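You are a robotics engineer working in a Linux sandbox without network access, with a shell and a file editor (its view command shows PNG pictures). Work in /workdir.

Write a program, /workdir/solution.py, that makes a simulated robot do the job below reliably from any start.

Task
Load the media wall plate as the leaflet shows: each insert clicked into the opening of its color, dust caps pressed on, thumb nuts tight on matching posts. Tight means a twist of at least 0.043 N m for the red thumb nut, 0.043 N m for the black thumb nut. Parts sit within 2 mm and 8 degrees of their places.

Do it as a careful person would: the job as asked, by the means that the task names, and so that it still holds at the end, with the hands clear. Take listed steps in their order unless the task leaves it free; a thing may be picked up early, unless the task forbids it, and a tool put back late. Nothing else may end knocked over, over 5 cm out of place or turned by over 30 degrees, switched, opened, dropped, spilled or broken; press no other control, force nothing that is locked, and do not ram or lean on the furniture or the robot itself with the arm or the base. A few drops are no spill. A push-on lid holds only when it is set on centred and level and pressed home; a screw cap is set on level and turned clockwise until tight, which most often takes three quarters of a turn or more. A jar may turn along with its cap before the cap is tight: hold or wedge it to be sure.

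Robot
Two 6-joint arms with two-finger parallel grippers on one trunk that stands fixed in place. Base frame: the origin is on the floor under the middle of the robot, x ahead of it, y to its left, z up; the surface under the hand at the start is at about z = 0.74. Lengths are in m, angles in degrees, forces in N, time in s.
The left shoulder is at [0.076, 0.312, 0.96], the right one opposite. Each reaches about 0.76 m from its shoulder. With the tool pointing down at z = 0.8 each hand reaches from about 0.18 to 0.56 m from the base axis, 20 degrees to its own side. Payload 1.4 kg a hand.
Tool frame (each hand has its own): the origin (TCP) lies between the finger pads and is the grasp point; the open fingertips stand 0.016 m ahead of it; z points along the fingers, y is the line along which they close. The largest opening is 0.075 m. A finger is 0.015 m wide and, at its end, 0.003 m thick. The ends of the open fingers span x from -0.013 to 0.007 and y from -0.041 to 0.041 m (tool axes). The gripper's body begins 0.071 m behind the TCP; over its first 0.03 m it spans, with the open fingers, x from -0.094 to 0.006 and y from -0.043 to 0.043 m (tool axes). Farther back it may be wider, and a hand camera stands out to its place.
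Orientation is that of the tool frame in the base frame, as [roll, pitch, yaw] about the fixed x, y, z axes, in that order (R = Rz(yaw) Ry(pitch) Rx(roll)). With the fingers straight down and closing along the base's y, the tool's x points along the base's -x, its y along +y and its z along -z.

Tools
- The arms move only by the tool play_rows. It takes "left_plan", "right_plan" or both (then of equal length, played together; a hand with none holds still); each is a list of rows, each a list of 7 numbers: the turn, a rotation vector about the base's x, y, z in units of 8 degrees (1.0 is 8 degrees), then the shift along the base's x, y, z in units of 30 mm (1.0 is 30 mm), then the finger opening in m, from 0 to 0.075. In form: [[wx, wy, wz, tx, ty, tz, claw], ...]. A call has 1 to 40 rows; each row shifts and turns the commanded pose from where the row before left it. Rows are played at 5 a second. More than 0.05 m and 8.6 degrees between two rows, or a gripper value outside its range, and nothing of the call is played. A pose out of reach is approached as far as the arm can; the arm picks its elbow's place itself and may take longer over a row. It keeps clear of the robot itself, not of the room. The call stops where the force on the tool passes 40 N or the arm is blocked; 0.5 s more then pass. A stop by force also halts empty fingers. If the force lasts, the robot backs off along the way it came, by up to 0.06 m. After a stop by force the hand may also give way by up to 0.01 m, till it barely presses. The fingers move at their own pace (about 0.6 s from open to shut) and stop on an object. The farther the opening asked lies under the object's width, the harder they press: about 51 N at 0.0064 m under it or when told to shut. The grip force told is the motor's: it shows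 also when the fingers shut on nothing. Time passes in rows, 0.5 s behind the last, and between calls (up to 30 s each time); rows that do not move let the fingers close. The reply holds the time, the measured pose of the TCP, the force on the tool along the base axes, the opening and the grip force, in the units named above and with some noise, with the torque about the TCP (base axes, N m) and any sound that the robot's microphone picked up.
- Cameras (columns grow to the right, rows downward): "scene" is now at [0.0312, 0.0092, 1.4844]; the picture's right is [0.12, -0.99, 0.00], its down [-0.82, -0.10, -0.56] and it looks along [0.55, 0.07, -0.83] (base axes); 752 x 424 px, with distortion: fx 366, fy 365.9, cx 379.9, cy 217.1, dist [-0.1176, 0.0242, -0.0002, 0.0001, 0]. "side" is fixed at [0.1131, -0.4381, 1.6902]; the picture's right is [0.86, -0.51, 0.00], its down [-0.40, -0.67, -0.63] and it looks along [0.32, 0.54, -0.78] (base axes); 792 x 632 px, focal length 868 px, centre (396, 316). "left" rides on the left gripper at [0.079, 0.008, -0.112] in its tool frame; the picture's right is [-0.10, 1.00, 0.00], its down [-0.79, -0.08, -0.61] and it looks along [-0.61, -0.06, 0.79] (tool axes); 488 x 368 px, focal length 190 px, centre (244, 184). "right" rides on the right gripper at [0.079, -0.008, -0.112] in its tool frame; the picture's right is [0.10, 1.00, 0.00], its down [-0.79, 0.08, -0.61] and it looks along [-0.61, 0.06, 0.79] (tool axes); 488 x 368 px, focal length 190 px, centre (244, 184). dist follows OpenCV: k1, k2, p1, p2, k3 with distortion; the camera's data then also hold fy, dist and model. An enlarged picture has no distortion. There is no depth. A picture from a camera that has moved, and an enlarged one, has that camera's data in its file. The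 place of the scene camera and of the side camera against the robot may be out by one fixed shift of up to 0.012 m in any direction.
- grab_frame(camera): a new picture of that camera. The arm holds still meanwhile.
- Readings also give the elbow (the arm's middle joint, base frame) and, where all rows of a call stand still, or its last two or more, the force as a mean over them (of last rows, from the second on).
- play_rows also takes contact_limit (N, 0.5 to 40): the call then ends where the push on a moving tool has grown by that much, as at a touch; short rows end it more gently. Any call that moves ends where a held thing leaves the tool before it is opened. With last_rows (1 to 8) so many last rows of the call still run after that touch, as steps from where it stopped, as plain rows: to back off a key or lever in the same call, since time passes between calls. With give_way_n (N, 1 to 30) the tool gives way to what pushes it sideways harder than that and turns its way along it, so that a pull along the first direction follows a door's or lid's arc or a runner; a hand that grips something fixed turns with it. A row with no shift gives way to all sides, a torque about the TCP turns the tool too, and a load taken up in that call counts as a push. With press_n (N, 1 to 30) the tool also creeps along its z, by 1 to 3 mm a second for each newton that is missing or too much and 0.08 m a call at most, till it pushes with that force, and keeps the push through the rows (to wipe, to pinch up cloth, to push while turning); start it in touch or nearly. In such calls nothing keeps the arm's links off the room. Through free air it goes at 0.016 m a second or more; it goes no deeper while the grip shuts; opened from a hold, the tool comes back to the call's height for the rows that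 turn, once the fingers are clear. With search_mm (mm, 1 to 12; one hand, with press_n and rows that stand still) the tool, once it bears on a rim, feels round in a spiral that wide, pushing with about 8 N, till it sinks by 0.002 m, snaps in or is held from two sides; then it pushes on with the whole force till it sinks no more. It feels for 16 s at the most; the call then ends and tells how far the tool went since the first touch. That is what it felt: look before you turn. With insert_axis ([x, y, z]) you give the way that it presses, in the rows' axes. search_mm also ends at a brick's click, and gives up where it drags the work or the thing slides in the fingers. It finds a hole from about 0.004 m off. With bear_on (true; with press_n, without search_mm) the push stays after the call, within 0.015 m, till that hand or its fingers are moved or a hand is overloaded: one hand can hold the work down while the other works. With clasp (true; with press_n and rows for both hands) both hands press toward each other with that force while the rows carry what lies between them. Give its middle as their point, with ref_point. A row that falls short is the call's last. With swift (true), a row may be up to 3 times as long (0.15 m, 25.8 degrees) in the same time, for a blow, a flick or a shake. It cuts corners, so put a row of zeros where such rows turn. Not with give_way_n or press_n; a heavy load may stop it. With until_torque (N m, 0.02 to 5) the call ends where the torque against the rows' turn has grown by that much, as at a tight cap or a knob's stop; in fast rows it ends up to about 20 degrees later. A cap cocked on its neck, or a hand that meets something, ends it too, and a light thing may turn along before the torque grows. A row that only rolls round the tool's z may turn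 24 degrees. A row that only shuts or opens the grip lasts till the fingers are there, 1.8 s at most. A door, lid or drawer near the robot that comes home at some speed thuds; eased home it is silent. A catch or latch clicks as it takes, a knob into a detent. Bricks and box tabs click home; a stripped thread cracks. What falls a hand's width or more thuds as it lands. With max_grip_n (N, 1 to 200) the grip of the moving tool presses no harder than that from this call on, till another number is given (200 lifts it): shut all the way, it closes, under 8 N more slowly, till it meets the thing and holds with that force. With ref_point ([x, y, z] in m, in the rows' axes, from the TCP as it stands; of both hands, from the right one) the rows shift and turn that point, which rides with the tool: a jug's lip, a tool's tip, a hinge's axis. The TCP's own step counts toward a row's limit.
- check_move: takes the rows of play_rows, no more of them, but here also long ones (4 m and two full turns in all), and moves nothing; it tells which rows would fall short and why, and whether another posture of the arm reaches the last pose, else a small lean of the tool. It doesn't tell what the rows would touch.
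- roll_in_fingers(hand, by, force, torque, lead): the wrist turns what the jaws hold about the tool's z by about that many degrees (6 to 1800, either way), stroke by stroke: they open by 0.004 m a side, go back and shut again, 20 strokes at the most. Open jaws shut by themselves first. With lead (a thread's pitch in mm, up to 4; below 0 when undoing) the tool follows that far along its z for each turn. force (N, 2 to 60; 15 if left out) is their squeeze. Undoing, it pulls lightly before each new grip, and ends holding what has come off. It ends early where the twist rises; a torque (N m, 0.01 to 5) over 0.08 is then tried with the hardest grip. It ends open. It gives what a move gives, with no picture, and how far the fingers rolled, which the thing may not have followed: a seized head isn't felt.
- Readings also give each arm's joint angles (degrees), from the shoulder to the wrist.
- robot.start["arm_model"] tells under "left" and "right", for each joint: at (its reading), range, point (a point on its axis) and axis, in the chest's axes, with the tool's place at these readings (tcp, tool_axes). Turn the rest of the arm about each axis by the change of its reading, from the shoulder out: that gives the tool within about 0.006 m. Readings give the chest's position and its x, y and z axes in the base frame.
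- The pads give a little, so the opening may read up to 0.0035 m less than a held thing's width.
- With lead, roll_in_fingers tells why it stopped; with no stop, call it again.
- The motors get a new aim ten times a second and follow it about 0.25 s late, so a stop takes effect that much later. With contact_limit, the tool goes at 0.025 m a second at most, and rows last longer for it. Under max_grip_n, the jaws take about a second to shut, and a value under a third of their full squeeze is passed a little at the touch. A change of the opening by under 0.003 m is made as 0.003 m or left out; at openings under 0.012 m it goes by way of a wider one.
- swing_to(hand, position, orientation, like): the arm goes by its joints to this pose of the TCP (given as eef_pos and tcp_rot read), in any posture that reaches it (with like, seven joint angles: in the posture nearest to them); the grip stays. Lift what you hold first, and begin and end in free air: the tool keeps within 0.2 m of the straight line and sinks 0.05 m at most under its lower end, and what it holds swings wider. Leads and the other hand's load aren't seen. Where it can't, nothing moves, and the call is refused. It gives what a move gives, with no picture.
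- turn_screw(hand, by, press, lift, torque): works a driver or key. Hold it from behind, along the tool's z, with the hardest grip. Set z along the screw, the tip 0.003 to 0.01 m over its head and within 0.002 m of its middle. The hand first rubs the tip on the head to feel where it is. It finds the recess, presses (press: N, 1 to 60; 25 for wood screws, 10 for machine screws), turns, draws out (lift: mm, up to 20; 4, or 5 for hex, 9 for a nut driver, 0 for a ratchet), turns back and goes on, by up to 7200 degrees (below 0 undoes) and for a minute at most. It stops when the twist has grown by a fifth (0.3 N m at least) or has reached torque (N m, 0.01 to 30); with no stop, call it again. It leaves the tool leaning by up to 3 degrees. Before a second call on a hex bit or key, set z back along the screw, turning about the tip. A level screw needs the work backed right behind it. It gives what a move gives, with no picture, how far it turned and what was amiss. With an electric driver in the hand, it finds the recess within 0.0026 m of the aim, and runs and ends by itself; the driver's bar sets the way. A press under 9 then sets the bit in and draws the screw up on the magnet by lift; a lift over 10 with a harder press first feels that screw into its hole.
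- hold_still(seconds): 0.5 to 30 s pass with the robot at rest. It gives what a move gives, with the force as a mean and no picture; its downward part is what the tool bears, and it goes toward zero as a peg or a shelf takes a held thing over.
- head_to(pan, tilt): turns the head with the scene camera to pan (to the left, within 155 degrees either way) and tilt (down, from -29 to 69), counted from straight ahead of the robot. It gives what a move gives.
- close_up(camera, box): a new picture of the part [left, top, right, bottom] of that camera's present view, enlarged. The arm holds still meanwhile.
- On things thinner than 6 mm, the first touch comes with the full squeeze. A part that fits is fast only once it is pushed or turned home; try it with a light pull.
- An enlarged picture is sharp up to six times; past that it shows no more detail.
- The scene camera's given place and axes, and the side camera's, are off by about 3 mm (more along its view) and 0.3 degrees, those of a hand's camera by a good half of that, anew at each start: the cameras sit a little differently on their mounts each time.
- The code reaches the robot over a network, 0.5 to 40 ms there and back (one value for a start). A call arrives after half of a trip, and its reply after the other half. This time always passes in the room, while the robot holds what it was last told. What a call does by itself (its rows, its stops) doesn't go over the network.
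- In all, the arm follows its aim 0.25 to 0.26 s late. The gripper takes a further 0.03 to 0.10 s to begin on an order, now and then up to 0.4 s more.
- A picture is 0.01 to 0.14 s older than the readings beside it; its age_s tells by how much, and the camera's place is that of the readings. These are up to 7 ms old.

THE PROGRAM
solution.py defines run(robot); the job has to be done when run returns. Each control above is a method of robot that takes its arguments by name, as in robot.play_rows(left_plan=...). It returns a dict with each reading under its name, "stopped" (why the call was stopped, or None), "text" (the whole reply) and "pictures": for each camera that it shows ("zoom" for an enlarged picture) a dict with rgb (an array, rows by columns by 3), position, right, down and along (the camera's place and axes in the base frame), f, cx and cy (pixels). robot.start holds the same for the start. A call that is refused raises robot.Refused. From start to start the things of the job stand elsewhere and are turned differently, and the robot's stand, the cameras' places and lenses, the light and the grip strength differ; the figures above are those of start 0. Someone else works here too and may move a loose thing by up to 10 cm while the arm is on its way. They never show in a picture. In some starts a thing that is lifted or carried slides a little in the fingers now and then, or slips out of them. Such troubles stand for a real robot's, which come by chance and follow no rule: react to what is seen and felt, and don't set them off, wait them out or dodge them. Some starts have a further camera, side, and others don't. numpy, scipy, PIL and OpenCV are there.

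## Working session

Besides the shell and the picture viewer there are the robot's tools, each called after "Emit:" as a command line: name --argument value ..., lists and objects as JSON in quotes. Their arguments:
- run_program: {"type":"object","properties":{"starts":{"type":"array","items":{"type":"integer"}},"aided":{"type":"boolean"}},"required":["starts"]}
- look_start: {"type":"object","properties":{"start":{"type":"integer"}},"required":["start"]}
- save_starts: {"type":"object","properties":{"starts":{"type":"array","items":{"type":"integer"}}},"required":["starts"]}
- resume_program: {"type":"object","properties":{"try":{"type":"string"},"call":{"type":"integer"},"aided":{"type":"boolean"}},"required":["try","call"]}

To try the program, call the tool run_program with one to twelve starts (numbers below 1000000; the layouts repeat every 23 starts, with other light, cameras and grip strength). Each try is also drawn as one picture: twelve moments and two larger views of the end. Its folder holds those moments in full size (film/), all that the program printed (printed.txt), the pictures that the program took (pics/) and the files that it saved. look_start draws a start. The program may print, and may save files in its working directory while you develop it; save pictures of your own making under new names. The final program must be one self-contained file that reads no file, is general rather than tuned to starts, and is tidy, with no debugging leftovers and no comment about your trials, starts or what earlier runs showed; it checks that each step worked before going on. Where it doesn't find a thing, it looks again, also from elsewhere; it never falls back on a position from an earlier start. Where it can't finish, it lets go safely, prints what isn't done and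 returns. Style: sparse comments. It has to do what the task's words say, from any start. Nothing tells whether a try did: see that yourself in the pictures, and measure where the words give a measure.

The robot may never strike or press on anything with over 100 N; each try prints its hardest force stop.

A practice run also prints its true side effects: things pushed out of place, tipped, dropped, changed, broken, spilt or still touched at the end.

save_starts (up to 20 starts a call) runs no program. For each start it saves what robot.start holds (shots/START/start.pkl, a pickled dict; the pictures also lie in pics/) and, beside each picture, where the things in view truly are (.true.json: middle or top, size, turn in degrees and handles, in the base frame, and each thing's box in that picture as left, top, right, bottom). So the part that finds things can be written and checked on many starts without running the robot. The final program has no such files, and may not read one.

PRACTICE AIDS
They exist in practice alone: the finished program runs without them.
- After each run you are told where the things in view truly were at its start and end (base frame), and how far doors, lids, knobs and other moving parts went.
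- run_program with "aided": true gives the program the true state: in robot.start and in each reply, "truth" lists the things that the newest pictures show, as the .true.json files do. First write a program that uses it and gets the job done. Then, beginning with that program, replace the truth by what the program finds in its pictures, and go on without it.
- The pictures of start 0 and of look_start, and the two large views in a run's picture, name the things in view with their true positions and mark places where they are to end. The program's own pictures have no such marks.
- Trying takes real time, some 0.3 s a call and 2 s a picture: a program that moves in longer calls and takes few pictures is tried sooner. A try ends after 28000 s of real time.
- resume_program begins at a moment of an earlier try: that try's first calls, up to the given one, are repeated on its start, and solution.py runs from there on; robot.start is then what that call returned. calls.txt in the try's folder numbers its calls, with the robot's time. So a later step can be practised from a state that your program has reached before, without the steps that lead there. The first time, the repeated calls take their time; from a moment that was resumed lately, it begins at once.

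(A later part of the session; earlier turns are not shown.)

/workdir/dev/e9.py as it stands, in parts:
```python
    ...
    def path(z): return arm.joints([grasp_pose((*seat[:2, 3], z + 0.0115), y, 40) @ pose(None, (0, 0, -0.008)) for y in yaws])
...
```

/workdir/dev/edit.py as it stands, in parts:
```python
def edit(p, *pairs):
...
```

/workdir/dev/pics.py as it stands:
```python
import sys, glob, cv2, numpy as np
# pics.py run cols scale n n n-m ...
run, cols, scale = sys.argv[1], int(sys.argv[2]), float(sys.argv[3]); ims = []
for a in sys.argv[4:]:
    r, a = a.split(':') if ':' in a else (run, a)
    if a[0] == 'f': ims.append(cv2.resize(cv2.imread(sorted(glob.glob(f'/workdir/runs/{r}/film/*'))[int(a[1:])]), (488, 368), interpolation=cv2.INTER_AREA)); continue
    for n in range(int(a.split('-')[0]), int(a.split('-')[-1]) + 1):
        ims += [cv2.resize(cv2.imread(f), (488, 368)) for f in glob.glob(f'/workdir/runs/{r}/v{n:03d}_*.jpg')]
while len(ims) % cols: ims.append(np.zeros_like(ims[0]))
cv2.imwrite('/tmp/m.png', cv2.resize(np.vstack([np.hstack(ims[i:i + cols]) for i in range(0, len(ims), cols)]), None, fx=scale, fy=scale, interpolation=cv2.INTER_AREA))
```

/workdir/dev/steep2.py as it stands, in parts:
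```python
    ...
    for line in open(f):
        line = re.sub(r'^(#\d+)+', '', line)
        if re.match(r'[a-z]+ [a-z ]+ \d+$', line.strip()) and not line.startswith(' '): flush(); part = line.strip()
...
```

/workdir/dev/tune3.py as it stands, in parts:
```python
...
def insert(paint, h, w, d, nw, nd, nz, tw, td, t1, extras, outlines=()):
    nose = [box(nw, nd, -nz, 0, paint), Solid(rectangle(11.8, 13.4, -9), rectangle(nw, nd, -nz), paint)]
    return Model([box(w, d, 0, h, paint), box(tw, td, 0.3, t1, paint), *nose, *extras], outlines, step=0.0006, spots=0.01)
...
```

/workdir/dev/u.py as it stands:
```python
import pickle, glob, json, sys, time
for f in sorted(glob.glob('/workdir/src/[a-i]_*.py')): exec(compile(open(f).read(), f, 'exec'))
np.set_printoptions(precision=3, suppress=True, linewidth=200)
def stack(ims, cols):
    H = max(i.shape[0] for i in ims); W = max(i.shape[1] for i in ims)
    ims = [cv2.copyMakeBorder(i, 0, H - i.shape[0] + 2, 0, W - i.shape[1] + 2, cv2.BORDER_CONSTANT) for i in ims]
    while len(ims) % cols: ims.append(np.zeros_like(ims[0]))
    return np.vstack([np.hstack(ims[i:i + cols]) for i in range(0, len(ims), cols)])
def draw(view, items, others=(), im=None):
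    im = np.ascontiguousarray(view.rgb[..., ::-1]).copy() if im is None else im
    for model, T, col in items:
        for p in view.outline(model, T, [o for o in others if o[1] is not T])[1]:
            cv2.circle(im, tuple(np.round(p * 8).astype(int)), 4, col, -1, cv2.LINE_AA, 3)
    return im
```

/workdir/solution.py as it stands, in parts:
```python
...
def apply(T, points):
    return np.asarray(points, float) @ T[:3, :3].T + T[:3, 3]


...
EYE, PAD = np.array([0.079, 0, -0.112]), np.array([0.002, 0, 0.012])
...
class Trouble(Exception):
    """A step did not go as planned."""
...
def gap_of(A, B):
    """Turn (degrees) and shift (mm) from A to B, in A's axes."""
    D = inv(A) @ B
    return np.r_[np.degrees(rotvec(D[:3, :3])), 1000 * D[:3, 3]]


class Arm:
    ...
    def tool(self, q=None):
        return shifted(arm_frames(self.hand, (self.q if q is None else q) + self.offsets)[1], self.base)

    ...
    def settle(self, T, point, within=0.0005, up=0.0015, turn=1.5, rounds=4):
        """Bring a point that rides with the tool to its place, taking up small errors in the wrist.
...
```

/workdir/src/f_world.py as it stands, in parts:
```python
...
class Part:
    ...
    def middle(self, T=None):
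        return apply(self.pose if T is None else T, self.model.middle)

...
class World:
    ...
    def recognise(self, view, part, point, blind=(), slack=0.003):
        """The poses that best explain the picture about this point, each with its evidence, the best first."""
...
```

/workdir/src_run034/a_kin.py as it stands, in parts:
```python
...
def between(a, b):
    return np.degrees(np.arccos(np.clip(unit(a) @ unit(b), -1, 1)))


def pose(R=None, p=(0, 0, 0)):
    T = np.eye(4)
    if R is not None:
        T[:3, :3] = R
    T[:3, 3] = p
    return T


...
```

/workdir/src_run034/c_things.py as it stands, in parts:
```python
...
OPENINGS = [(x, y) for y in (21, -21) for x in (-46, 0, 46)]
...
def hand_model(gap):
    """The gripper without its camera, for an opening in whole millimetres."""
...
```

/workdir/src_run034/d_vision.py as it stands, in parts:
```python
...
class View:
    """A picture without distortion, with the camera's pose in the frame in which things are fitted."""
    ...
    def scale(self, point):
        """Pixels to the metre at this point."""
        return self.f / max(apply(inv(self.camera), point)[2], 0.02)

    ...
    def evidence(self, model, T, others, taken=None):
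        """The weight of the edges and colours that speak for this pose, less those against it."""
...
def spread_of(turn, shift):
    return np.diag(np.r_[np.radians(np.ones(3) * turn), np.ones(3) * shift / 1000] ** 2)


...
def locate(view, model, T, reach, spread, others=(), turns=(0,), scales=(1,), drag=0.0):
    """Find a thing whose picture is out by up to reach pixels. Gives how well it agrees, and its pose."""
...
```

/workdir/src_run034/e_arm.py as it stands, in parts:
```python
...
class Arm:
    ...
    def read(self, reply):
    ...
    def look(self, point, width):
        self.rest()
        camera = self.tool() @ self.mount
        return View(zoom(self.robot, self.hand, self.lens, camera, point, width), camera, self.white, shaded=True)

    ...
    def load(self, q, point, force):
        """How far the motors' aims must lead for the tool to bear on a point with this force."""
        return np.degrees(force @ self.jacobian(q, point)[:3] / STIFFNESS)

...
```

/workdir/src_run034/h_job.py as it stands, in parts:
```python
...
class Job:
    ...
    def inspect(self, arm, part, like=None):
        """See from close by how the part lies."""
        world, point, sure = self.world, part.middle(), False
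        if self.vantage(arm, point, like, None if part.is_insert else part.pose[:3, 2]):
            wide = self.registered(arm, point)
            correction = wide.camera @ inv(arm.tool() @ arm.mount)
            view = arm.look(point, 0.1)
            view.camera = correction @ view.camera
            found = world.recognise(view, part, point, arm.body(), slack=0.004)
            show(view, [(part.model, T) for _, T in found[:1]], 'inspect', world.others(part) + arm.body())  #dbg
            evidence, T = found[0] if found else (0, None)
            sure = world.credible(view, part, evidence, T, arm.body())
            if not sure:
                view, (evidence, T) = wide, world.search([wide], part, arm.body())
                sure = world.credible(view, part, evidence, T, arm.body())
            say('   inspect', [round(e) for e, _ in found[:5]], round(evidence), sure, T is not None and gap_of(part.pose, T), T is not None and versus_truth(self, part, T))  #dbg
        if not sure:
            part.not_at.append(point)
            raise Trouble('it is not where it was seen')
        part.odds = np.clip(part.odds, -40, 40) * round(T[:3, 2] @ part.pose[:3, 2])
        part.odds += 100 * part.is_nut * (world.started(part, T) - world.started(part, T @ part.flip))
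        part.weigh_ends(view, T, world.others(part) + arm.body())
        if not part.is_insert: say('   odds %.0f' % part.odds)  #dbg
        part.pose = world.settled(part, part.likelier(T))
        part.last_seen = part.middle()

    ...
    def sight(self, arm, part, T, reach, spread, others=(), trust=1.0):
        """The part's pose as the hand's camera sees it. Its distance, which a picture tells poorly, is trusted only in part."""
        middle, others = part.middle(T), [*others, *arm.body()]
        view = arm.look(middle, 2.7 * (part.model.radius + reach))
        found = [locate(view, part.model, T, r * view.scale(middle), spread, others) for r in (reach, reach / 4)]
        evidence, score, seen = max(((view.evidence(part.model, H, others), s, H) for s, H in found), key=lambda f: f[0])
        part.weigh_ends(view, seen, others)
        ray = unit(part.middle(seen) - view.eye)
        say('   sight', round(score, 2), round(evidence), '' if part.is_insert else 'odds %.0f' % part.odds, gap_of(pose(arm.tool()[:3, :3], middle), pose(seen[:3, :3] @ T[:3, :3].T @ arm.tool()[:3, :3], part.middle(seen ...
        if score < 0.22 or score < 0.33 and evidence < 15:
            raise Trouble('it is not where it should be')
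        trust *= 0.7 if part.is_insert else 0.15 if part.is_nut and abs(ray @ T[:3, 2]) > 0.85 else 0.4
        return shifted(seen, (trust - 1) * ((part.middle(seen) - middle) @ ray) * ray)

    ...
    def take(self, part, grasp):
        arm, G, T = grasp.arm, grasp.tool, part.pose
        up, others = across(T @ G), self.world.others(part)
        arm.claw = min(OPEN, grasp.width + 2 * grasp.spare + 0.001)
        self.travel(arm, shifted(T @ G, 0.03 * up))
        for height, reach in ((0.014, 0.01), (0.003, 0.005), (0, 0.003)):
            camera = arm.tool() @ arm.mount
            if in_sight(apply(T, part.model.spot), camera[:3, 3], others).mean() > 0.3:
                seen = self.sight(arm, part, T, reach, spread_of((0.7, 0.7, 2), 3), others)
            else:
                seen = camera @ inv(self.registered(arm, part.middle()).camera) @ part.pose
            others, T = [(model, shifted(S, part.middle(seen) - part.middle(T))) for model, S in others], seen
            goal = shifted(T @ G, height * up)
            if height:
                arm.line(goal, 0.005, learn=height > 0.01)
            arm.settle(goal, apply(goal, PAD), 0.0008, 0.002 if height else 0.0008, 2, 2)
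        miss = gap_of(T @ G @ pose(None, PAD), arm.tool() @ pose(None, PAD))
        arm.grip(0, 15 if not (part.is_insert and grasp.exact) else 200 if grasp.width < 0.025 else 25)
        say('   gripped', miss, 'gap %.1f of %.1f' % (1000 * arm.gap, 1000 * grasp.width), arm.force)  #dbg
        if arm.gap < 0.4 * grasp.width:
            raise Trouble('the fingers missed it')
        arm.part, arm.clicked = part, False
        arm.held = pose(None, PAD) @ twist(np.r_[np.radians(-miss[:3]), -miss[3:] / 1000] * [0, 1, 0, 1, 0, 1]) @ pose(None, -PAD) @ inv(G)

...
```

View /workdir/runs/034_start85/film.png

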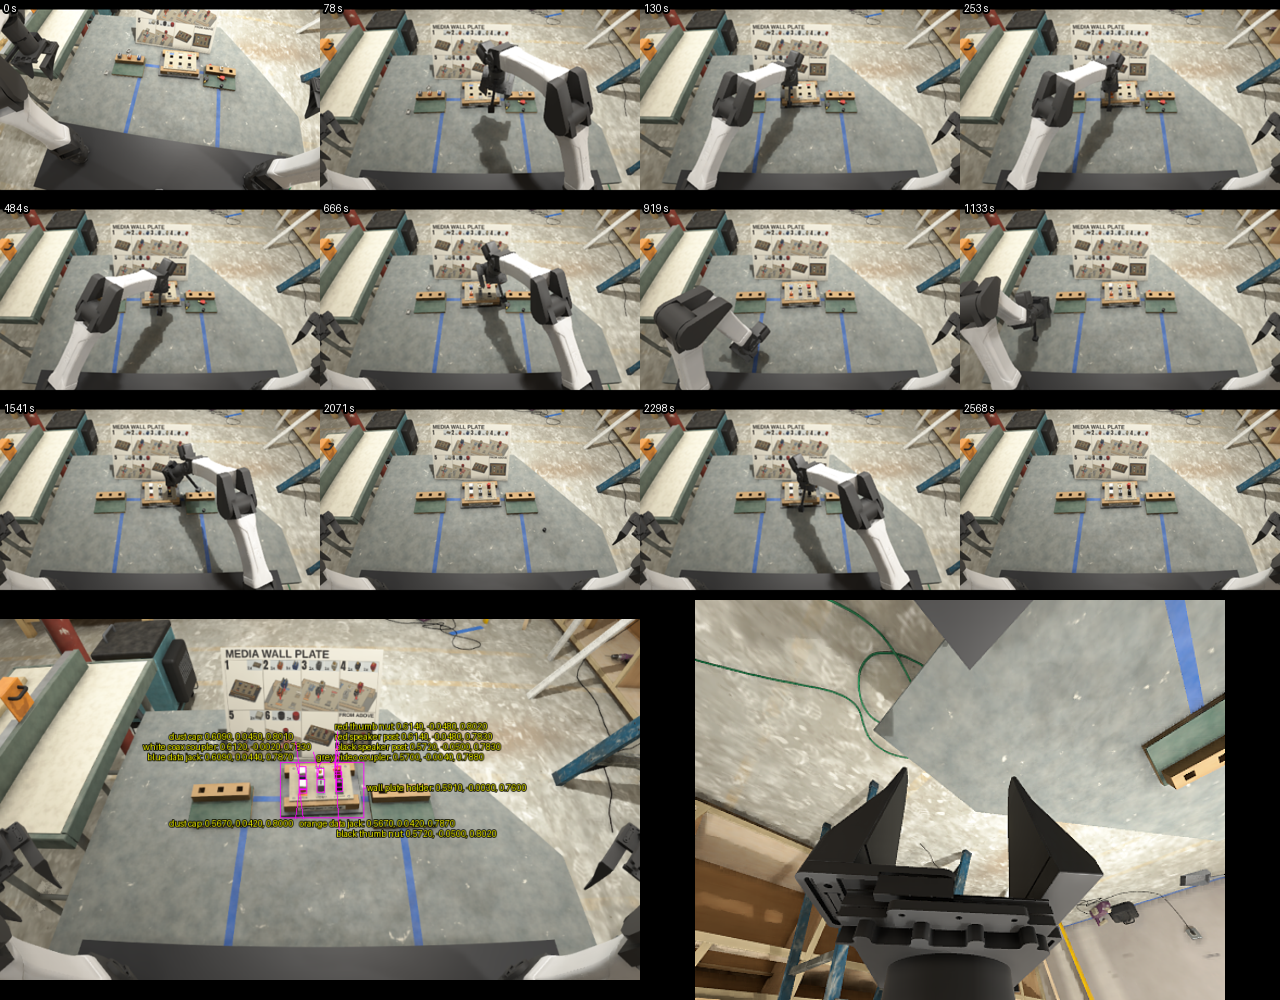

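```bash
cd /workdir && for s in 81 82 84 87; do echo "== $s"; grep -B6 "TROUBLE it is not where it should be" runs/034_start$s/out.txt | cut -c1-170; done; grep -c "not where it should be" runs/03[23]_start*/out.txt | grep -v ":0"
```

```text
== 81
red thumb nut 1550
   register 1 0.75 [-0.7  1.  -0.5 -1.9 -0.1 -1.2]
#259#260   inspect [71, 71, 70, 32, 28] 71 True [ 10.6 -89.7  -9.4   7.7   2.2   7.9] err [-2.1 -1.9  0.9] tilt 179/90
   odds -23
   grasp right 14/40/0 w 16.1 spare 5 cost 0.23 exact 
   sight 0.19 24 odds 43 [ 1.   0.8  0.1 -0.2 -2.9  6.8] depth 6.3
#261   TROUBLE it is not where it should be 
== 82
   grasp right 20/40/0 w 16.1 spare 5 cost 0.23 exact 
   sight 0.62 70 odds 49 [-0.7  0.  -0.8  0.5 -0.2  2.2] depth 1.9
#250   sight 0.58 92 odds 76 [-0.2 -1.  -0.2  0.3  0.2  0.2] depth 0.1
#251   sight 0.57 75 odds 99 [-0.3 -0.5 -0.1 -4.1 -0.   4.9] depth 6.2
#252   gripped [  0.2  -2.3   0.4 -13.2  -0.3  -4.3] gap 14.0 of 16.1 [-0.3  0.2  1.9]
   sight 0.16 -41 odds 122 [-1.3  0.8 -1.2  0.   5.2  0.3] depth 0.7
#253   TROUBLE it is not where it should be 
== 84
   attempt -2.8 1821
   holder 0.59 [-0.3  0.1 -0.2  0.5 -1.1 -1.2]
#249   sight 0.37 39 odds 349 [-0.   0.2 -0.2 -0.1  0.2 -0.1] depth -0.0
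#250   align [0.8 2.5 0. ] over 5.0 [-1.9  1.2  1.5] [0.3 0.3 0.7] true [-2.   5.  15.1] tilt 96
   holder 0.6 [ 0.1 -0.1  0.  -0.  -0.  -0.1]
#251   sight 0.2 27 odds 368 [ 0.   0.2  0.  -0.  -0.4 -0. ] depth -0.0
#252   TROUBLE it is not where it should be 
--
black thumb nut 1859
survey holder [544.2  13.7 780. ] boards [ 546.1 -215.7] [544.4 243.6] leaflet True
#253   inspect [48, 36, 30, 20, -22] 44 True [-50.8 -78.9 -51.    5.9 -19.9   7.7] err [ -0.  -10.8   1.1] tilt 90/90
   odds 13
   grasp right 113/-30/0 w 16.1 spare 5 cost 0.67 exact 
   sight 0.1 -38 odds 13 [ 0.9  0.1  1.7 -1.3 -6.2  0.9] depth 1.5
#254   TROUBLE it is not where it should be 
black thumb nut 1908
survey holder [544.2  13.7 780. ] boards [ 546.1 -215.7] [544.4 243.6] leaflet True
#255   inspect [51, 38, 27, 13, -18] 51 True [ 36.4 -84.4  36.5  10.5  -8.5   7.6] err [  2.4 -12.4   0.9] tilt 90/90
   odds 0
   grasp right 45/40/0 w 16.1 spare 5 cost 0.80 exact 
   sight 0.16 -45 odds 25 [ 1.3  3.   1.4  6.3 -1.   5.9] depth 3.3
#256   TROUBLE it is not where it should be 
black thumb nut 1956
survey holder [544.2  13.7 780. ] boards [ 546.1 -215.7] [544.4 243.6] leaflet True
#257   inspect [40, 29, 28, 23, -31] 49 True [ 36.1 -84.9  35.9  10.4  -9.4   7.9] err [  2.1 -13.3   1.2] tilt 90/90
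   odds 0
   grasp right 43/-10/0 w 16.1 spare 5 cost 1.70 exact 
   sight 0.15 3 odds 18 [-2.8 -2.4 -1.8 -8.1 10.8  1.5] depth 6.4
#258   TROUBLE it is not where it should be 
black thumb nut 2003
survey holder [544.2  13.7 780. ] boards [ 546.1 -215.7] [544.4 243.6] leaflet True
#259   inspect [46, 41, 28, 23, -24] 50 True [ 36.8 -84.5  36.8   9.7  -9.2   8.1] err [  1.6 -13.1   1.3] tilt 90/90
   odds 0
   grasp right -45/-26/0 w 16.0 spare 3 cost 0.51 (np.float64(91.37565830582085), np.float64(3.189567109495039)) 
   sight 0.23 -34 odds 0 [-1.8 -0.  -1.3 -0.   7.3 -0.2] depth 0.6
#260   TROUBLE it is not where it should be 
--
   grasp right -42/9/0 w 16.0 spare 3 cost 0.52 (np.float64(78.1471059881384), np.float64(3.189567109495039)) 
   sight 0.4 56 odds 11 [-0.7  3.5  3.6 13.9  6.4  1.3] depth -3.5
#262   sight 0.35 28 odds 11 [ 0.5 -0.1 -0.8  1.4 -1.2 -3.3] depth -3.6
#263   sight 0.4 46 odds 11 [ 0.5  0.2  1.2  0.4  0.8 -0.2] depth -0.3
#264   gripped [-0.1  0.  -0.2  0.6 -1.3  0.3] gap 15.8 of 16.0 [ 0.2 -0.2  1. ]
   sight 0.32 1 odds 11 [ 0.2  0.  -0.5 -2.8  1.2  3.9] depth 4.9
#265   TROUBLE it is not where it should be 
== 87
   grasp right 0/20/0 w 16.1 spare 5 cost 2.78 exact 
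   register 1 0.84 [-0.3 -0.1 -0.2  0.8  0.3  1.5]
#204   register 1 0.82 [-0.6 -0.1  0.1 -0.1  2.7  1.9]
#205   register 1 0.78 [-0.4 -0.3  0.1  0.8  3.4  2. ]
#206   gripped [ 0.1 -0.4 -0.7 -0.1  0.8  1.2] gap 14.7 of 16.1 [-1.5 -0.6  1.1]
   sight 0.31 14 odds 35 [-0.1 -1.1 -0.1 -0.7  0.5  1. ] depth 1.2
#207   TROUBLE it is not where it should be 
runs/032_start50/out.txt:1
runs/032_start57/out.txt:1
runs/033_start62/out.txt:1
runs/033_start65/out.txt:1
runs/033_start69/out.txt:1
runs/033_start74/out.txt:1
runs/033_start76/out.txt:1
```

```bash
cd /workdir && sed -n '/white coax coupler 241/,/grey video/p' runs/034_start88/out.txt | grep -v "  holder \|  sight " | cut -c1-170; grep -c snap runs/034_start*/out.txt
```

```text
white coax coupler 241
   register 1 0.81 [-0.5 -0.2 -0.  -3.  -0.6 -1.3]
#30#31   inspect [85, 84, 20, 19, 18] 85 True [-2.3 -1.4 -0.5  0.2  0.4  1.1] err [ 0.7 -0.4  0.1] tilt 2/0
   grasp right -1/58/-1 w 16.6 spare 5 cost 1.79 exact 
#34   gripped [-0.9  0.4  0.2  0.4 -0.6 -0.2] gap 16.1 of 16.6 [0.1 0.3 1. ]
#35   to -7/57/0 [583.6  70.2 782.9] True
#36   attempt 0.7 282
#38   align [ 0.2 -0.5  0. ] over 5.1 [-0.4  0.3 -0.3] [0.3 0.5 0.4] true [ 0.2  1.2 22.1] tilt 1
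#40   over seat [-1.6 -0.6 -0.4  1.8 -0.6 13.3] [-0.3 -0.2  0.9] true [ 2.4 -0.5 13.1] tilt 2
#42   align [-0.1 -0.1  0. ] over -0.1 [-0.2 -0.5  0.6] [ 2.3  2.  -1.2] true [ 0.4 -0.8  8.1] tilt 0
#44   align [0.2 1.  0. ] over 5.2 [0.3 0.4 1. ] [-0.5  0.1  0.6] true [-1.6 -1.  14.1] tilt 1
#45   align [-0.1 -0.1  0. ] over 4.6 [ 0.2 -0.4  1.5] [-0.5 -0.7  0.3] true [-0.6 -0.9 13.1] tilt 0
#47   over seat [-0.2 -0.6  1.8  0.7 -0.9  8.4] [-0.4 -0.8  2.6] true [ 0.5 -1.8  8.1] tilt 1
     stir 1.5 [ 0.8 -1.8 -0.7]
     stir 2.1 [-0.2  3.2 -0.5]
     stir 2.7 [-0.4  4.1 -1.2]
     stir 3.2 [-0.4  3.8 -1.6]
      > heard: snap
grey video coupler 332
runs/034_start77/out.txt:8
runs/034_start78/out.txt:8
runs/034_start79/out.txt:8
runs/034_start80/out.txt:8
runs/034_start81/out.txt:8
runs/034_start82/out.txt:8
runs/034_start83/out.txt:8
runs/034_start84/out.txt:8
runs/034_start85/out.txt:8
runs/034_start86/out.txt:8
runs/034_start87/out.txt:8
runs/034_start88/out.txt:8
```

```bash
cd /workdir && sed -n '/black thumb nut 1602/,/black thumb nut 1859/p' runs/034_start84/out.txt | grep -v "  holder \|stir" | cut -c1-170 | head -30; ls runs/034_start84/v2[0-5]*.jpg | tr '\n' ' ' | sed 's/runs.034_start84.//g'; python3 dev/pics.py runs/034_start84 4 0.75 213-220 253-256
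```

```text
#212black thumb nut 1602
   register 1 0.66 [-0.8 -0.1 -0.3  0.3  0.5  2. ]
#213#214   inspect [60, 60, 57, 39, -16] 60 True [-126.1   -1.6 -127.1   -7.4   -3.2    4.6] err [-1.2 -3.9 -3. ] tilt 90/0
   odds -21
   grasp right 2/50/0 w 16.1 spare 5 cost 0.44 exact 
   sight 0.35 50 odds 46 [-2.  -0.6 -1.1  1.7  3.7 -0.9] depth -1.2
#215   sight 0.35 49 odds 65 [-1.8  1.1 -1.8  2.1 -1.3  2.8] depth 1.6
#216   sight 0.3 40 odds 87 [ 0.7  0.1  0.5 -2.7 -0.9  4.2] depth 4.9
#217   gripped [ 0.4 -1.1  0.2 -0.5 -0.1  1.1] gap 14.9 of 16.1 [0.3 0.  1.4]
   sight 0.22 25 odds 108 [-0.4  0.2 -0.4 -1.   0.5 -1. ] depth -0.3
#218   to 150/-39/-1 [523.4 -32.2 801.9] True
#219   attempt 0.7 1641
#220   sight 0.27 28 odds 128 [-0.4 -1.4 -0.6  0.7  0.6 -2. ] depth -2.0
#221   align [-4. -2.  0.] over -0.4 [ 0.8 -1.6  0.5] [ 1.7  2.  -1.1] true [ 1.  -3.  12.1] tilt 89
#222   sight 0.29 32 odds 149 [ 0.7 -2.3  0.5 -1.2 -0.3  1.7] depth 2.0
#223   align [0.5 2.  0. ] over 7.1 [-2.1 -2.8  1.2] [-0.5 -0.1  0.5] true [-3.   2.  20.1] tilt 90
#224   align [1.  1.2 0. ] over 4.4 [-1.3 -2.3  1.4] [-0.4 -0.5  0.3] true [-2.   2.  17.1] tilt 90
#225   align [-0.4  0.9  0. ] over 0.9 [-0.9 -2.9  1.5] [-0.1  0.1  0.5] true [-1.   0.  13.1] tilt 90
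#226   align [-0.3  0.5  0. ] over 0.8 [-1.3 -2.6  1.5] [-0.6 -0.6  0.6] true [ 0.   0.  13.1] tilt 90
#227   sight 0.33 35 odds 166 [ 0.4 -1.3  0.2  0.9  0.1 -2. ] depth -2.1
#228   over seat [-1.4 -3.9  1.5  0.8  0.7 11.1] [-0.8 -0.4  3.4] true [ 1.   0.  12.1] tilt 90
#229   sight 0.32 34 odds 184 [ 0.2 -0.2  0.1  0.8 -0.  -1.2] depth -1.5
#230   over seat [-1.7 -4.   1.6  0.3  0.3 11.4] [0.3 1.2 0.3] true [ 0.   0.  12.1] tilt 91
   attempt -1.0 1712
#231   sight 0.39 37 odds 202 [ 0.1 -0.4 -0.1  0.4  0.1 -1.2] depth -1.2
#232   align [ 0.2 -1.1  0. ] over 3.8 [-1.5 -2.5  2.2] [-0.1  0.2  0.6] true [ 1.   4.  15.1] tilt 92
#233   sight 0.32 35 odds 221 [ 0.2  0.3 -0.1  0.6 -0.  -0.9] depth -1.1
#234   align [-0.5  1.2  0. ] over 1.4 [-2.2 -3.3  2.3] [ 0.8  1.1 -0.8] true [-1.   2.  13.1] tilt 91
#235   align [-0.   0.1  0. ] over 2.2 [-1.5 -2.8  2.7] [ 1.2  1.7 -1.1] true [ 0.   3.  14.1] tilt 92
#236   sight 0.32 34 odds 238 [-0.1 -0.1 -0.2  0.5 -0.1 -0.8] depth -1.0
v200_nut.jpg v201_holder.jpg v202_nut.jpg v203_holder.jpg v204_nut.jpg v205_holder.jpg v206_nut.jpg v207_holder.jpg v208_nut.jpg v209_holder.jpg v210_nut.jpg v211_holder.jpg v212_nut.jpg v213_register.jpg v214_inspect.jpg v215_sight.jpg v216_sight.jpg v217_sight.jpg v218_sight.jpg v219_holder.jpg v220_holder.jpg v221_sight.jpg v222_holder.jpg v223_sight.jpg v224_holder.jpg v225_holder.jpg v226_holder.jpg v227_holder.jpg v228_sight.jpg v229_holder.jpg v230_sight.jpg v231_holder.jpg v232_sight.jpg v233_holder.jpg v234_sight.jpg v235_holder.jpg v236_holder.jpg v237_sight.jpg v238_holder.jpg v239_sight.jpg v240_holder.jpg v241_sight.jpg v242_holder.jpg v243_sight.jpg v244_holder.jpg v245_holder.jpg v246_sight.jpg v247_holder.jpg v248_sight.jpg v249_holder.jpg v250_sight.jpg v251_holder.jpg v252_sight.jpg v253_inspect.jpg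 v254_sight.jpg v255_inspect.jpg v256_sight.jpg v257_inspect.jpg v258_sight.jpg v259_inspect.jpg Traceback (most recent call last):
  File "/workdir/dev/pics.py", line 10, in <module>
    cv2.imwrite('/tmp/m.png', cv2.resize(np.vstack([np.hstack(ims[i:i + cols]) for i in range(0, len(ims), cols)]), None, fx=scale, fy=scale, interpolation=cv2.INTER_AREA))
                                         ~~~~~~~~~^^^^^^^^^^^^^^^^^^^^^^^^^^^^^^^^^^^^^^^^^^^^^^^^^^^^^^^^^^^^^^^^
    return _nx.concatenate(arrs, 0, dtype=dtype, casting=casting)
           ~~~~~~~~~~~~~~~^^^^^^^^^^^^^^^^^^^^^^^^^^^^^^^^^^^^^^^
ValueError: need at least one array to concatenate
```

View /tmp/m.png

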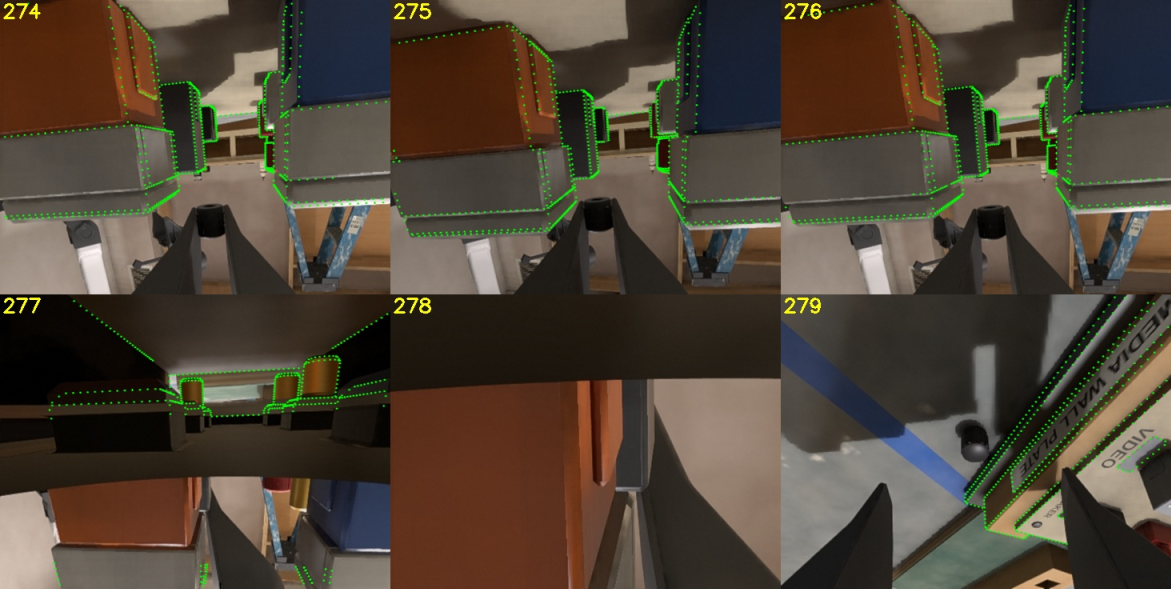

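```bash
cd /workdir && cat dev/pics.py | head -12; python3 dev/pics.py 034_start84 4 0.62 213-218 221 253-257
```

```text
import sys, glob, cv2, numpy as np
# pics.py run cols scale n n n-m ...
run, cols, scale = sys.argv[1], int(sys.argv[2]), float(sys.argv[3]); ims = []
for a in sys.argv[4:]:
    r, a = a.split(':') if ':' in a else (run, a)
    if a[0] == 'f': ims.append(cv2.resize(cv2.imread(sorted(glob.glob(f'/workdir/runs/{r}/film/*'))[int(a[1:])]), (488, 368), interpolation=cv2.INTER_AREA)); continue
    for n in range(int(a.split('-')[0]), int(a.split('-')[-1]) + 1):
        ims += [cv2.resize(cv2.imread(f), (488, 368)) for f in glob.glob(f'/workdir/runs/{r}/v{n:03d}_*.jpg')]
while len(ims) % cols: ims.append(np.zeros_like(ims[0]))
cv2.imwrite('/tmp/m.png', cv2.resize(np.vstack([np.hstack(ims[i:i + cols]) for i in range(0, len(ims), cols)]), None, fx=scale, fy=scale, interpolation=cv2.INTER_AREA))
```

View /tmp/m.png

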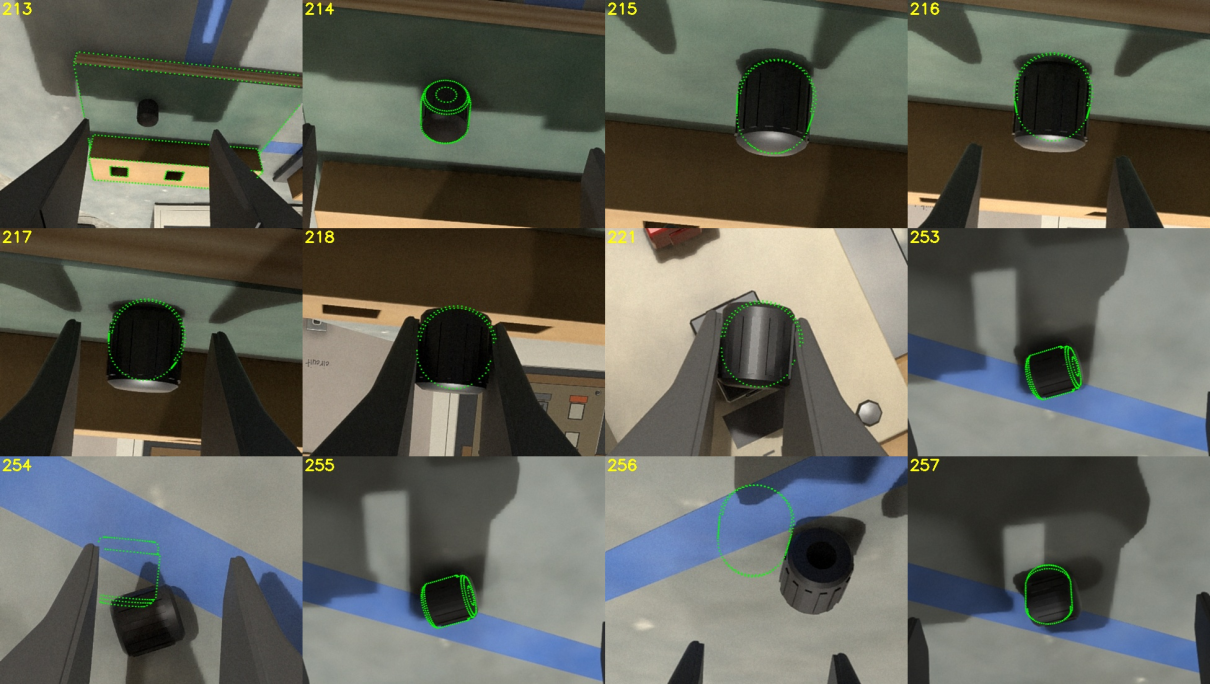

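```bash
cd /workdir && grep "offsets" runs/034_start84/out.txt | cut -c1-160; echo; sed -n '/red speaker post 612/,/TROUBLE/p' runs/034_start81/out.txt | grep -v "  holder \|stir\|  sight\|align" | cut -c1-150; echo; grep -B42 "TROUBLE it did not go in" runs/034_start82/out.txt | grep -v "  holder \|stir\|  sight" | cut -c1-150 | tail -14;  grep "  to \|grasp" runs/034_start82/out.txt | sed -n 15,24p | cut -c1-100; echo; grep -B8 -A3 "fell short" runs/034_start85/out.txt | cut -c1-220
```

```text
   offsets [-0.7 -0.4  0.8  0.1 -1.8 -0.7] [ 5.8 -4.7  0.2] residual [0.4 0.6 0.3 1.  1.8 1.6] white [256.5 249.4 237.5]
   offsets [ 0.1 -0.3  0.9  2.1  2.  -2.6] [14.  -0.6 -1.2] residual [0.2 0.5 0.2 1.6 2.8 1.8] white [253.6 243.2 227.1]

red speaker post 612
   register 1 0.75 [-0.4  0.5 -0.1 -1.1 -1.8 -2.5]
#88#89   inspect [228, 228, 228, 85, 85] 228 True [-0.   0.   0.7  0.1 -0.4 -0.4] err [-1.1  1.1  0.4] tilt 90/90
   grasp right -84/-30/0 w 16.8 spare 5 cost 1.80 exact 
#92   gripped [-0.3  0.1  0.3  0.  -0.8  0.7] gap 16.0 of 16.8 [ 0.1 -0.1  0.5]
#93   to 2/60/0 [580.5 -22.3 782.4] True
#94   attempt 0.7 658
#100   over seat [ 1.9  0.2  1.3 -0.8  1.8 13. ] [-0.9 -0.5  0.7] true [ 0.5 -1.1 13.6] tilt 2
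#106   over seat [-2.3  0.   1.2  0.   0.5  8.3] [-0.5 -0.7  3.2] true [-0.5 -0.1  8.6] tilt 0
#108   over seat [-2.1 -0.   1.2  0.  -0.2  7.7] [-0.6 -0.6 -0.1] true [-0.5 -0.1  7.6] tilt 0
   attempt -1.0 711
#114   over seat [-2.2 -0.1  1.6  0.1  0.4  8.4] [-0.5 -0.4  2.1] true [-0.5 -0.1  8.6] tilt 0
#116   over seat [-1.9 -0.1  1.4 -0.1  0.1  7.8] [-0.5 -0.4  0.1] true [-0.5 -0.1  7.6] tilt 0
   attempt 2.4 759
#122   over seat [-1.3 -0.4  1.1 -1.1  2.1  9. ] [-1.3 -0.8  3.8] true [ 1.5 -2.1  8.6] tilt 1
#124   over seat [-1.7 -0.4  1.3 -0.8  1.2  9.2] [-0.7 -0.7 -0.1] true [ 0.5 -2.1  9.6] tilt 1
   attempt -2.8 808
#130   over seat [-2.8 -0.5  0.8  0.7 -1.8  8.2] [-5.1 -2.5  5.5] true [-0.5  0.9  8.6] tilt 1
#132   over seat [-2.9 -0.5  1.1  1.  -2.2  8.2] [-2.  -1.   1.3] true [-1.5  0.9  8.6] tilt 0
   attempt 1.4 849
#138   over seat [-0.8 -0.6  0.6 -1.1  1.9  9.1] [ 0.1 -0.3  1.4] true [ 1.5 -2.1  9.6] tilt 1
#140   over seat [-1.3 -0.7  1.   0.2  1.5  9. ] [-0.7 -0.5 -0. ] true [-0.5 -2.1  9.6] tilt 1
   attempt -0.2 898
#144   over seat [-1.4 -0.2  1.4  0.4  0.4  8.8] [-1.7 -0.7  3.6] true [-0.5 -1.1  8.6] tilt 1
#146   over seat [-1.6 -0.4  1.3  0.3 -0.3  8.4] [-0.4 -0.5  0.1] true [-0.5 -0.1  8.6] tilt 1
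   attempt 3.8 931
#156   over seat [-0.8 -1.2  0.5 -1.1  2.1  8.9] [-1.9 -1.4  4.6] true [ 0.5 -2.1  8.6] tilt 2
#158   over seat [-0.9 -1.1  0.6 -0.8  1.4  9. ] [-0.6 -0.1 -0.6] true [ 0.5 -2.1  8.6] tilt 2
   TROUBLE it did not go in 

#180   align [0.2 0.7 0. ] over 4.0 [-0.6 -0.6  0.4] [ 1.3 -0.7 -1. ] true [ 0.2  7.2 10.2] tilt 5
#182   align [-0.5  0.3  0. ] over 4.5 [-0.5  0.   0.7] [ 1.5 -0.7 -1.1] true [ 1.1  7.4 11.2] tilt 5
#183   align [-0.7  0.3  0. ] over 4.7 [-0.5  0.   0.8] [ 1.6 -0.8 -0.7] true [ 1.1  7.4 11.2] tilt 5
#184   align [-0.2  0.3  0. ] over 5.4 [-0.9 -0.1  0.6] [-0.7  0.4  0.7] true [ 1.   8.3 12.2] tilt 4
#186   over seat [-0.6 -0.4  0.7  0.1 -1.3  8.6] [-1.   0.8  3.1] true [1.  8.3 7.2] tilt 5
#188   over seat [-1.2 -0.5  0.6 -0.3 -2.9  8.5] [ 0.8 -0.4  0.7] true [1.  8.3 7.2] tilt 4
   attempt 3.8 1163
#190   align [ 0.3 -0.5  0. ] over 2.4 [ 0.1 -0.3  1. ] [ 1.7 -0.6 -1.1] true [-0.1  3.1  8.2] tilt 6
#192   align [0.5 0.  0. ] over 2.9 [-0.2 -0.4  0.8] [ 1.  -0.1 -1. ] true [-1.1  2.9  9.2] tilt 6
#194   over seat [ 0.5 -0.6  0.5 -0.3  3.7  8.6] [-0.3  0.2  2.6] true [-0.1  3.1  7.2] tilt 6
#196   over seat [ 0.2 -0.7  0.8 -0.8  2.9  8.6] [-0.1  0.2  0.2] true [0.7 4.2 7.2] tilt 6
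   TROUBLE it did not go in 
#99   to 80/61/0 [513.3  -7.8 782.4] True
   grasp left -11/29/0 w 16.8 spare 5 cost 0.29 exact started
   grasp left 34/50/0 w 18.4 spare 5 cost 3.13 exact 
#123   to -59/-31/-1 [320.  300.  752.3] False
   grasp left 121/-30/0 w 18.4 spare 5 cost 1.57 exact 
#128   to 0/-31/0 [320.  300.  751.6] False
   grasp left 1/-30/0 w 18.4 spare 5 cost 1.52 exact 
#133   to -10/57/0 [571.3  75.1 799.8] True
   grasp left 31/-30/0 w 18.4 spare 5 cost 1.52 exact 
#201   to -10/58/0 [571.5  75.2 799.8] True

   grasp right 61/30/0 w 16.1 spare 5 cost 0.14 exact 
   sight 0.63 90 odds 94 [-0.8 -0.1 -0.7 -0.8 -3.   0.3] depth 0.5
#276   sight 0.62 98 odds 115 [-0.6  0.2  0.   1.   1.   1.2] depth 0.7
#277   sight 0.56 88 odds 133 [-0.1 -0.5  0.1 -0.3  0.2  0.8] depth 0.8
#278   gripped [-0.1  0.9 -0.2 -3.6 -0.4 -2.8] gap 14.6 of 16.1 [-0.2  0.1  1.2]
   sight 0.62 80 odds 154 [ 0.2 -2.9 -0.1 -0.6  0.2 -1.3] depth -0.8
#279   to 18/26/0 [579.7 -38.5 801.9] True
short [27.1 63.3 35.  54.8 94.3  6.6] [27.2 60.2 42.8 49.9 94.4  6.9]
   TROUBLE the arm fell short 
   put [ 0.1 -0.   0.2  1.5 -0.2  1.9] [0.1 0.  0.6]
black thumb nut 2061
survey holder [597.6   8.4 780. ] boards [ 542.5 -200.7] [544.4 266.3] leaflet True
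```

```bash
cd /workdir && cat > dev/t_insp.py <<'EOF'
import sys, glob, pickle, re
sys.path.insert(0, 'dev')
from u import *
out = []
for d in sorted(glob.glob('runs/03[234]_start*'))[int(sys.argv[1])::2]:
    w = World(); names = [p.name for p in w.parts]
    for p, i in zip(w.parts[:6], (0, 3, 1, 4, 2, 5)): p.place = pose(None, np.r_[OPENINGS[i], 0] / 1000)
    text, cur = open(d + '/out.txt').read(), None
    for line in text.split('\n'):
        bare = re.sub(r'^(#\d+)+', '', line)
        m = re.match(r'([a-z]+ [a-z ]+) \d+$', bare)
        if m: cur = m[1]
        if not bare.startswith('   inspect') or 'nut' not in cur: continue
        n = int(re.findall(r'#(\d+)', line)[-1])
        png, f, centre, camera, white, items, others, s = pickle.load(open(f'{d}/v{n:03d}.pkl', 'rb'))
        view = View({'rgb': cv2.imdecode(png, 1), 'f': f, 'cx': centre[0] + .5, 'cy': centre[1] + .5}, camera, white, True)
        w.holder, w.boards, w.leaflet = s['holder'], s['boards'], s['leaflet']
        for p, T, k in zip(w.parts, s['poses'], s['seated']): p.pose, p.seated = T, k
        part = w.parts[names.index(cur)]
        arm = min(s['arms'], key=lambda a: np.linalg.norm(a[1][:3, 3] - camera[:3, 3]))
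        found = w.recognise(view, part, part.middle(), [(hand_model(round(1000 * arm[2])), arm[1])], slack=0.004)
        ts = [t for t in s['truth'] if t['name'] == cur]
        if ts and found: out.append((d[5:], n, cur, ts[0]['tilt'], part.pose, found, camera))
pickle.dump(out, open(f'/tmp/insp{sys.argv[1]}.pkl', 'wb'))
EOF
(python3 dev/t_insp.py 0 & python3 dev/t_insp.py 1; wait) 2>&1 | tail; cat > dev/t_insp2.py <<'EOF'
import sys, pickle
sys.path.insert(0, 'dev')
from u import *
rows = pickle.load(open('/tmp/insp0.pkl', 'rb')) + pickle.load(open('/tmp/insp1.pkl', 'rb'))
fold = lambda a: min(a, 180 - a)
print(len(rows), 'prior wrong', sum(abs(fold(between(P[:3, 2], Z)) - fold(t)) > 35 for _, _, _, t, P, _, _ in rows))
for bonus in (0, 3, 6, 9, 12, 20):
    bad = []
    for d, n, name, tilt, P, found, cam in rows:
        e, T = max(found, key=lambda f: f[0] + bonus * (f[1][:3, 2] @ P[:3, 2]) ** 2)
        if abs(fold(between(T[:3, 2], Z)) - fold(tilt)) > 35: bad.append(f'{d}#{n}{name[0]}')
    print(bonus, bad)
m = []
for d, n, name, tilt, P, found, cam in rows:
    ok = [e for e, T in found if abs(fold(between(T[:3, 2], Z)) - fold(tilt)) <= 35]; no = [e for e, T in found if abs(fold(between(T[:3, 2], Z)) - fold(tilt)) > 35]
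    if ok and no: m.append((round(max(ok) - max(no)), name[0], int(abs(fold(between(P[:3, 2], Z)) - fold(tilt)) <= 35)))
print(sorted(m)[:25])
EOF
python3 dev/t_insp2.py
```

```text
110 prior wrong 6
0 ['034_start81#260r', '032_start57#179r', '032_start57#182r', '034_start84#214b', '034_start84#257b']
3 ['034_start84#257b']
6 ['034_start84#257b', '034_start84#259b']
9 ['034_start84#257b', '034_start84#259b']
12 ['034_start84#257b', '034_start84#259b']
20 ['034_start84#253b', '034_start84#255b', '034_start84#257b', '034_start84#259b']
[(-11, 'b', 0), (-1, 'b', 1), (-1, 'r', 1), (0, 'r', 1), (0, 'r', 1), (1, 'b', 1), (2, 'r', 1), (3, 'b', 1), (4, 'b', 1), (4, 'r', 1), (5, 'b', 0), (7, 'b', 1), (8, 'b', 1), (9, 'b', 1), (9, 'b', 1), (9, 'r', 1), (10, 'b', 1), (11, 'b', 1), (11, 'r', 1), (11, 'r', 1), (12, 'b', 1), (12, 'b', 1), (12, 'r', 1), (12, 'r', 1), (12, 'r', 1)]
```

```bash
cd /workdir && cat > dev/t_first.py <<'EOF'
import sys, glob, pickle, re
sys.path.insert(0, 'dev')
from u import *
count = 0
for d in sorted(glob.glob('runs/03[34]_start*'))[int(sys.argv[1])::2]:
    w = World(); lines = open(d + '/out.txt').read().split('\n')
    for k, line in enumerate(lines):
        if not (re.sub(r'^(#\d+)+', '', line).startswith('   grasp') and lines[k + 1].startswith('   sight')): continue
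        n = int(re.match(r'#(\d+)', lines[k + 2])[1])
        png, f, centre, camera, white, items, others, s = pickle.load(open(f'{d}/v{n:03d}.pkl', 'rb'))
        view = View({'rgb': cv2.imdecode(png, 1), 'f': f, 'cx': centre[0] + .5, 'cy': centre[1] + .5}, camera, white, True)
        w.holder, w.boards, w.leaflet = s['holder'], s['boards'], s['leaflet']
        for p, T, q in zip(w.parts, s['poses'], s['seated']): p.pose, p.seated = T, q
        part = min((p for p in w.parts if p.pose is not None and not p.seated), key=lambda p: np.linalg.norm(p.pose[:3, 3] - items[0][:3, 3]))
        arm = min(s['arms'], key=lambda a: np.linalg.norm(a[1][:3, 3] - camera[:3, 3]))
        others = w.others(part) + [(hand_model(round(1000 * arm[2])), arm[1])]
        found = [locate(view, part.model, part.pose, r * view.scale(part.middle()), spread_of((0.7, 0.7, 2), 3), others) for r in (0.02, 0.01, 0.005)]
        e, score, T = max(((view.evidence(part.model, H, others), sc, H) for sc, H in found), key=lambda f: f[0])
        count += 1
        moved = 1000 * np.linalg.norm(T[:3, 3] - items[0][:3, 3])
        if moved > 2.5: print(d[5:], n, part.name, 'moved %.1f new %.2f %d | old' % (moved, score, e), lines[k + 1][8:18])
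print(count)
EOF
(python3 dev/t_first.py 0 & python3 dev/t_first.py 1; wait) 2>&1 | tail -30
```

```text
033_start65 221 black thumb nut moved 4.3 new 0.69 47 | old  0.29 11 o
034_start84 254 black thumb nut moved 11.8 new 0.14 -8 | old  0.1 -38 o
034_start84 256 black thumb nut moved 17.4 new 0.58 84 | old  0.16 -45 
034_start84 258 black thumb nut moved 6.3 new 0.45 58 | old  0.15 3 od
034_start84 260 black thumb nut moved 16.3 new 0.46 41 | old  0.23 -34 
212
215
```

```bash
cd /workdir && cat > /tmp/e.py <<'EOF'
import sys; sys.path.insert(0, 'dev')
from edit import edit
edit('src/h_job.py',
("            evidence, T = found[0] if found else (0, None)\n", "            evidence, T = max(found, key=lambda f: f[0] + 3.5 * (f[1][:3, 2] @ part.pose[:3, 2]) ** 2, default=(0, None))\n"),
("for r in (reach, reach / 4)]", "for r in (reach, reach / 2, reach / 4)]"),
("((0.014, 0.01), (0.003, 0.005), (0, 0.003))", "((0.014, 0.02), (0.003, 0.005), (0, 0.003))"),
("view = arm.look(middle, 2.7 * (part.model.radius + reach))", "view = arm.look(middle, 2.7 * (part.model.radius + min(reach, 0.014)))"),
)
EOF
python3 /tmp/e.py; sed -n '/black thumb nut 1510\|red thumb nut 1510/,/TROUBLE/p' runs/034_start82/out.txt | cut -c1-170; grep -h "gripped" runs/03[234]_start*/out.txt | sed 's/.*gripped \[//; s/\].*//' | awk '{d=sqrt($4*$4+$6*$6); if (d>3.5) n35++; if (d>5) n5++; if (d>8) n8++; n++} END {print n, n35, n5, n8}'
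```

```text
red thumb nut 1510
   register 1 0.77 [-0.5 -0.5 -0.2 -0.6  1.2 -1.9]
#248#249   inspect [85, 84, 78, 72, 59] 85 True [ 0.3  0.1  9.8  1.1 -0.2  0.4] err [-0.7 -0.5  0.6] tilt 0/0
   odds 19
   grasp right 20/40/0 w 16.1 spare 5 cost 0.23 exact 
   sight 0.62 70 odds 49 [-0.7  0.  -0.8  0.5 -0.2  2.2] depth 1.9
#250   sight 0.58 92 odds 76 [-0.2 -1.  -0.2  0.3  0.2  0.2] depth 0.1
#251   sight 0.57 75 odds 99 [-0.3 -0.5 -0.1 -4.1 -0.   4.9] depth 6.2
#252   gripped [  0.2  -2.3   0.4 -13.2  -0.3  -4.3] gap 14.0 of 16.1 [-0.3  0.2  1.9]
   sight 0.16 -41 odds 122 [-1.3  0.8 -1.2  0.   5.2  0.3] depth 0.7
#253   TROUBLE it is not where it should be 
642 20 7 2
```

```bash
cd /workdir && python3 - <<'EOF'
import glob, re, numpy as np
for f in sorted(glob.glob('runs/03[234]_start*/out.txt')):
    L = [re.sub(r'^(#\d+)+', '', l) for l in open(f)]
    for i, l in enumerate(L):
        m = re.match(r'   gripped \[(.*?)\]', l)
        if m:
            v = np.array(m[1].split(), float)
            if np.hypot(v[3], v[5]) > 4.5:
                g = next(x for x in L[i::-1] if x.startswith('   grasp'))
                nxt = next(x for x in L[i + 1:] if 'TROUBLE' in x or not x.startswith(' '))
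                print(f[5:16], g.strip()[:24], v[3:], l.split(']')[1].strip()[:18], '|', L[i + 1].strip()[:14], '|', nxt.strip()[:40])
EOF
```

```text
033_start69 grasp left 4/30/0 w 23.2 [-10.    0.2  -9.5] gap 22.7 of 23.2 [ | sight 0.19 -17 | TROUBLE it is not where it should be
033_start74 grasp right -25/39/4 w 2 [ 4.6 -0.3  3.4] gap 20.5 of 22.0 [ | sight 0.41 71  | red speaker post 656
034_start78 grasp left 8/28/1 w 16.6 [5.1 1.4 2.5] gap 16.2 of 16.6 [ | holder 0.61 [- | white coax coupler 495
034_start78 grasp right 41/30/0 w 16 [5.2 4.5 2.2] gap 16.2 of 16.8 [ | sight 0.53 104 | red speaker post 676
034_start81 grasp left 22/18/0 w 16. [-4.7 -0.7 -1.2] gap 16.0 of 16.6 [ | sight 0.63 160 | white coax coupler 290
034_start81 grasp right -3/20/0 w 44 [-5.6  1.4 -4.7] gap 43.0 of 44.2 [ | sight 0.52 147 | white coax coupler 344
034_start82 grasp right 20/40/0 w 16 [-13.2  -0.3  -4.3] gap 14.0 of 16.1 [ | sight 0.16 -41 | TROUBLE it is not where it should be
034_start85 grasp right 21/29/22 w 1 [-6.5  2.1  2.4] gap 0.0 of 16.0 [- | TROUBLE the fi | TROUBLE the fingers missed it
034_start85 grasp right 61/30/0 w 16 [-3.6 -0.4 -2.8] gap 14.6 of 16.1 [ | sight 0.62 80  | short [27.1 63.3 35.  54.8 94.3  6.6] [2
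```

```bash
cd /workdir && cat > /tmp/e.py <<'EOF'
import sys; sys.path.insert(0, 'dev')
from edit import edit
edit('src/h_job.py',
("""        miss = gap_of(T @ G @ pose(None, PAD), arm.tool() @ pose(None, PAD))
""", """        arm.settle(goal, apply(goal, PAD), 0.0035, 0.0035, 6, 3)
        miss = gap_of(goal @ pose(None, PAD), arm.tool() @ pose(None, PAD))
        if np.linalg.norm(miss[3:]) > 8:
            raise Trouble('the fingers did not get round it')
"""))
EOF
python3 /tmp/e.py && ./mk.sh final && python3 dev/unused.py && grep -n "say(\|show(\|truth\|open(" solution.py; rm -rf src_run035; cp -r src src_run035; cp solution.py final_run035.py
```

```text
built
unused local edges_seen eye
longest line 149 over 150: 0
```

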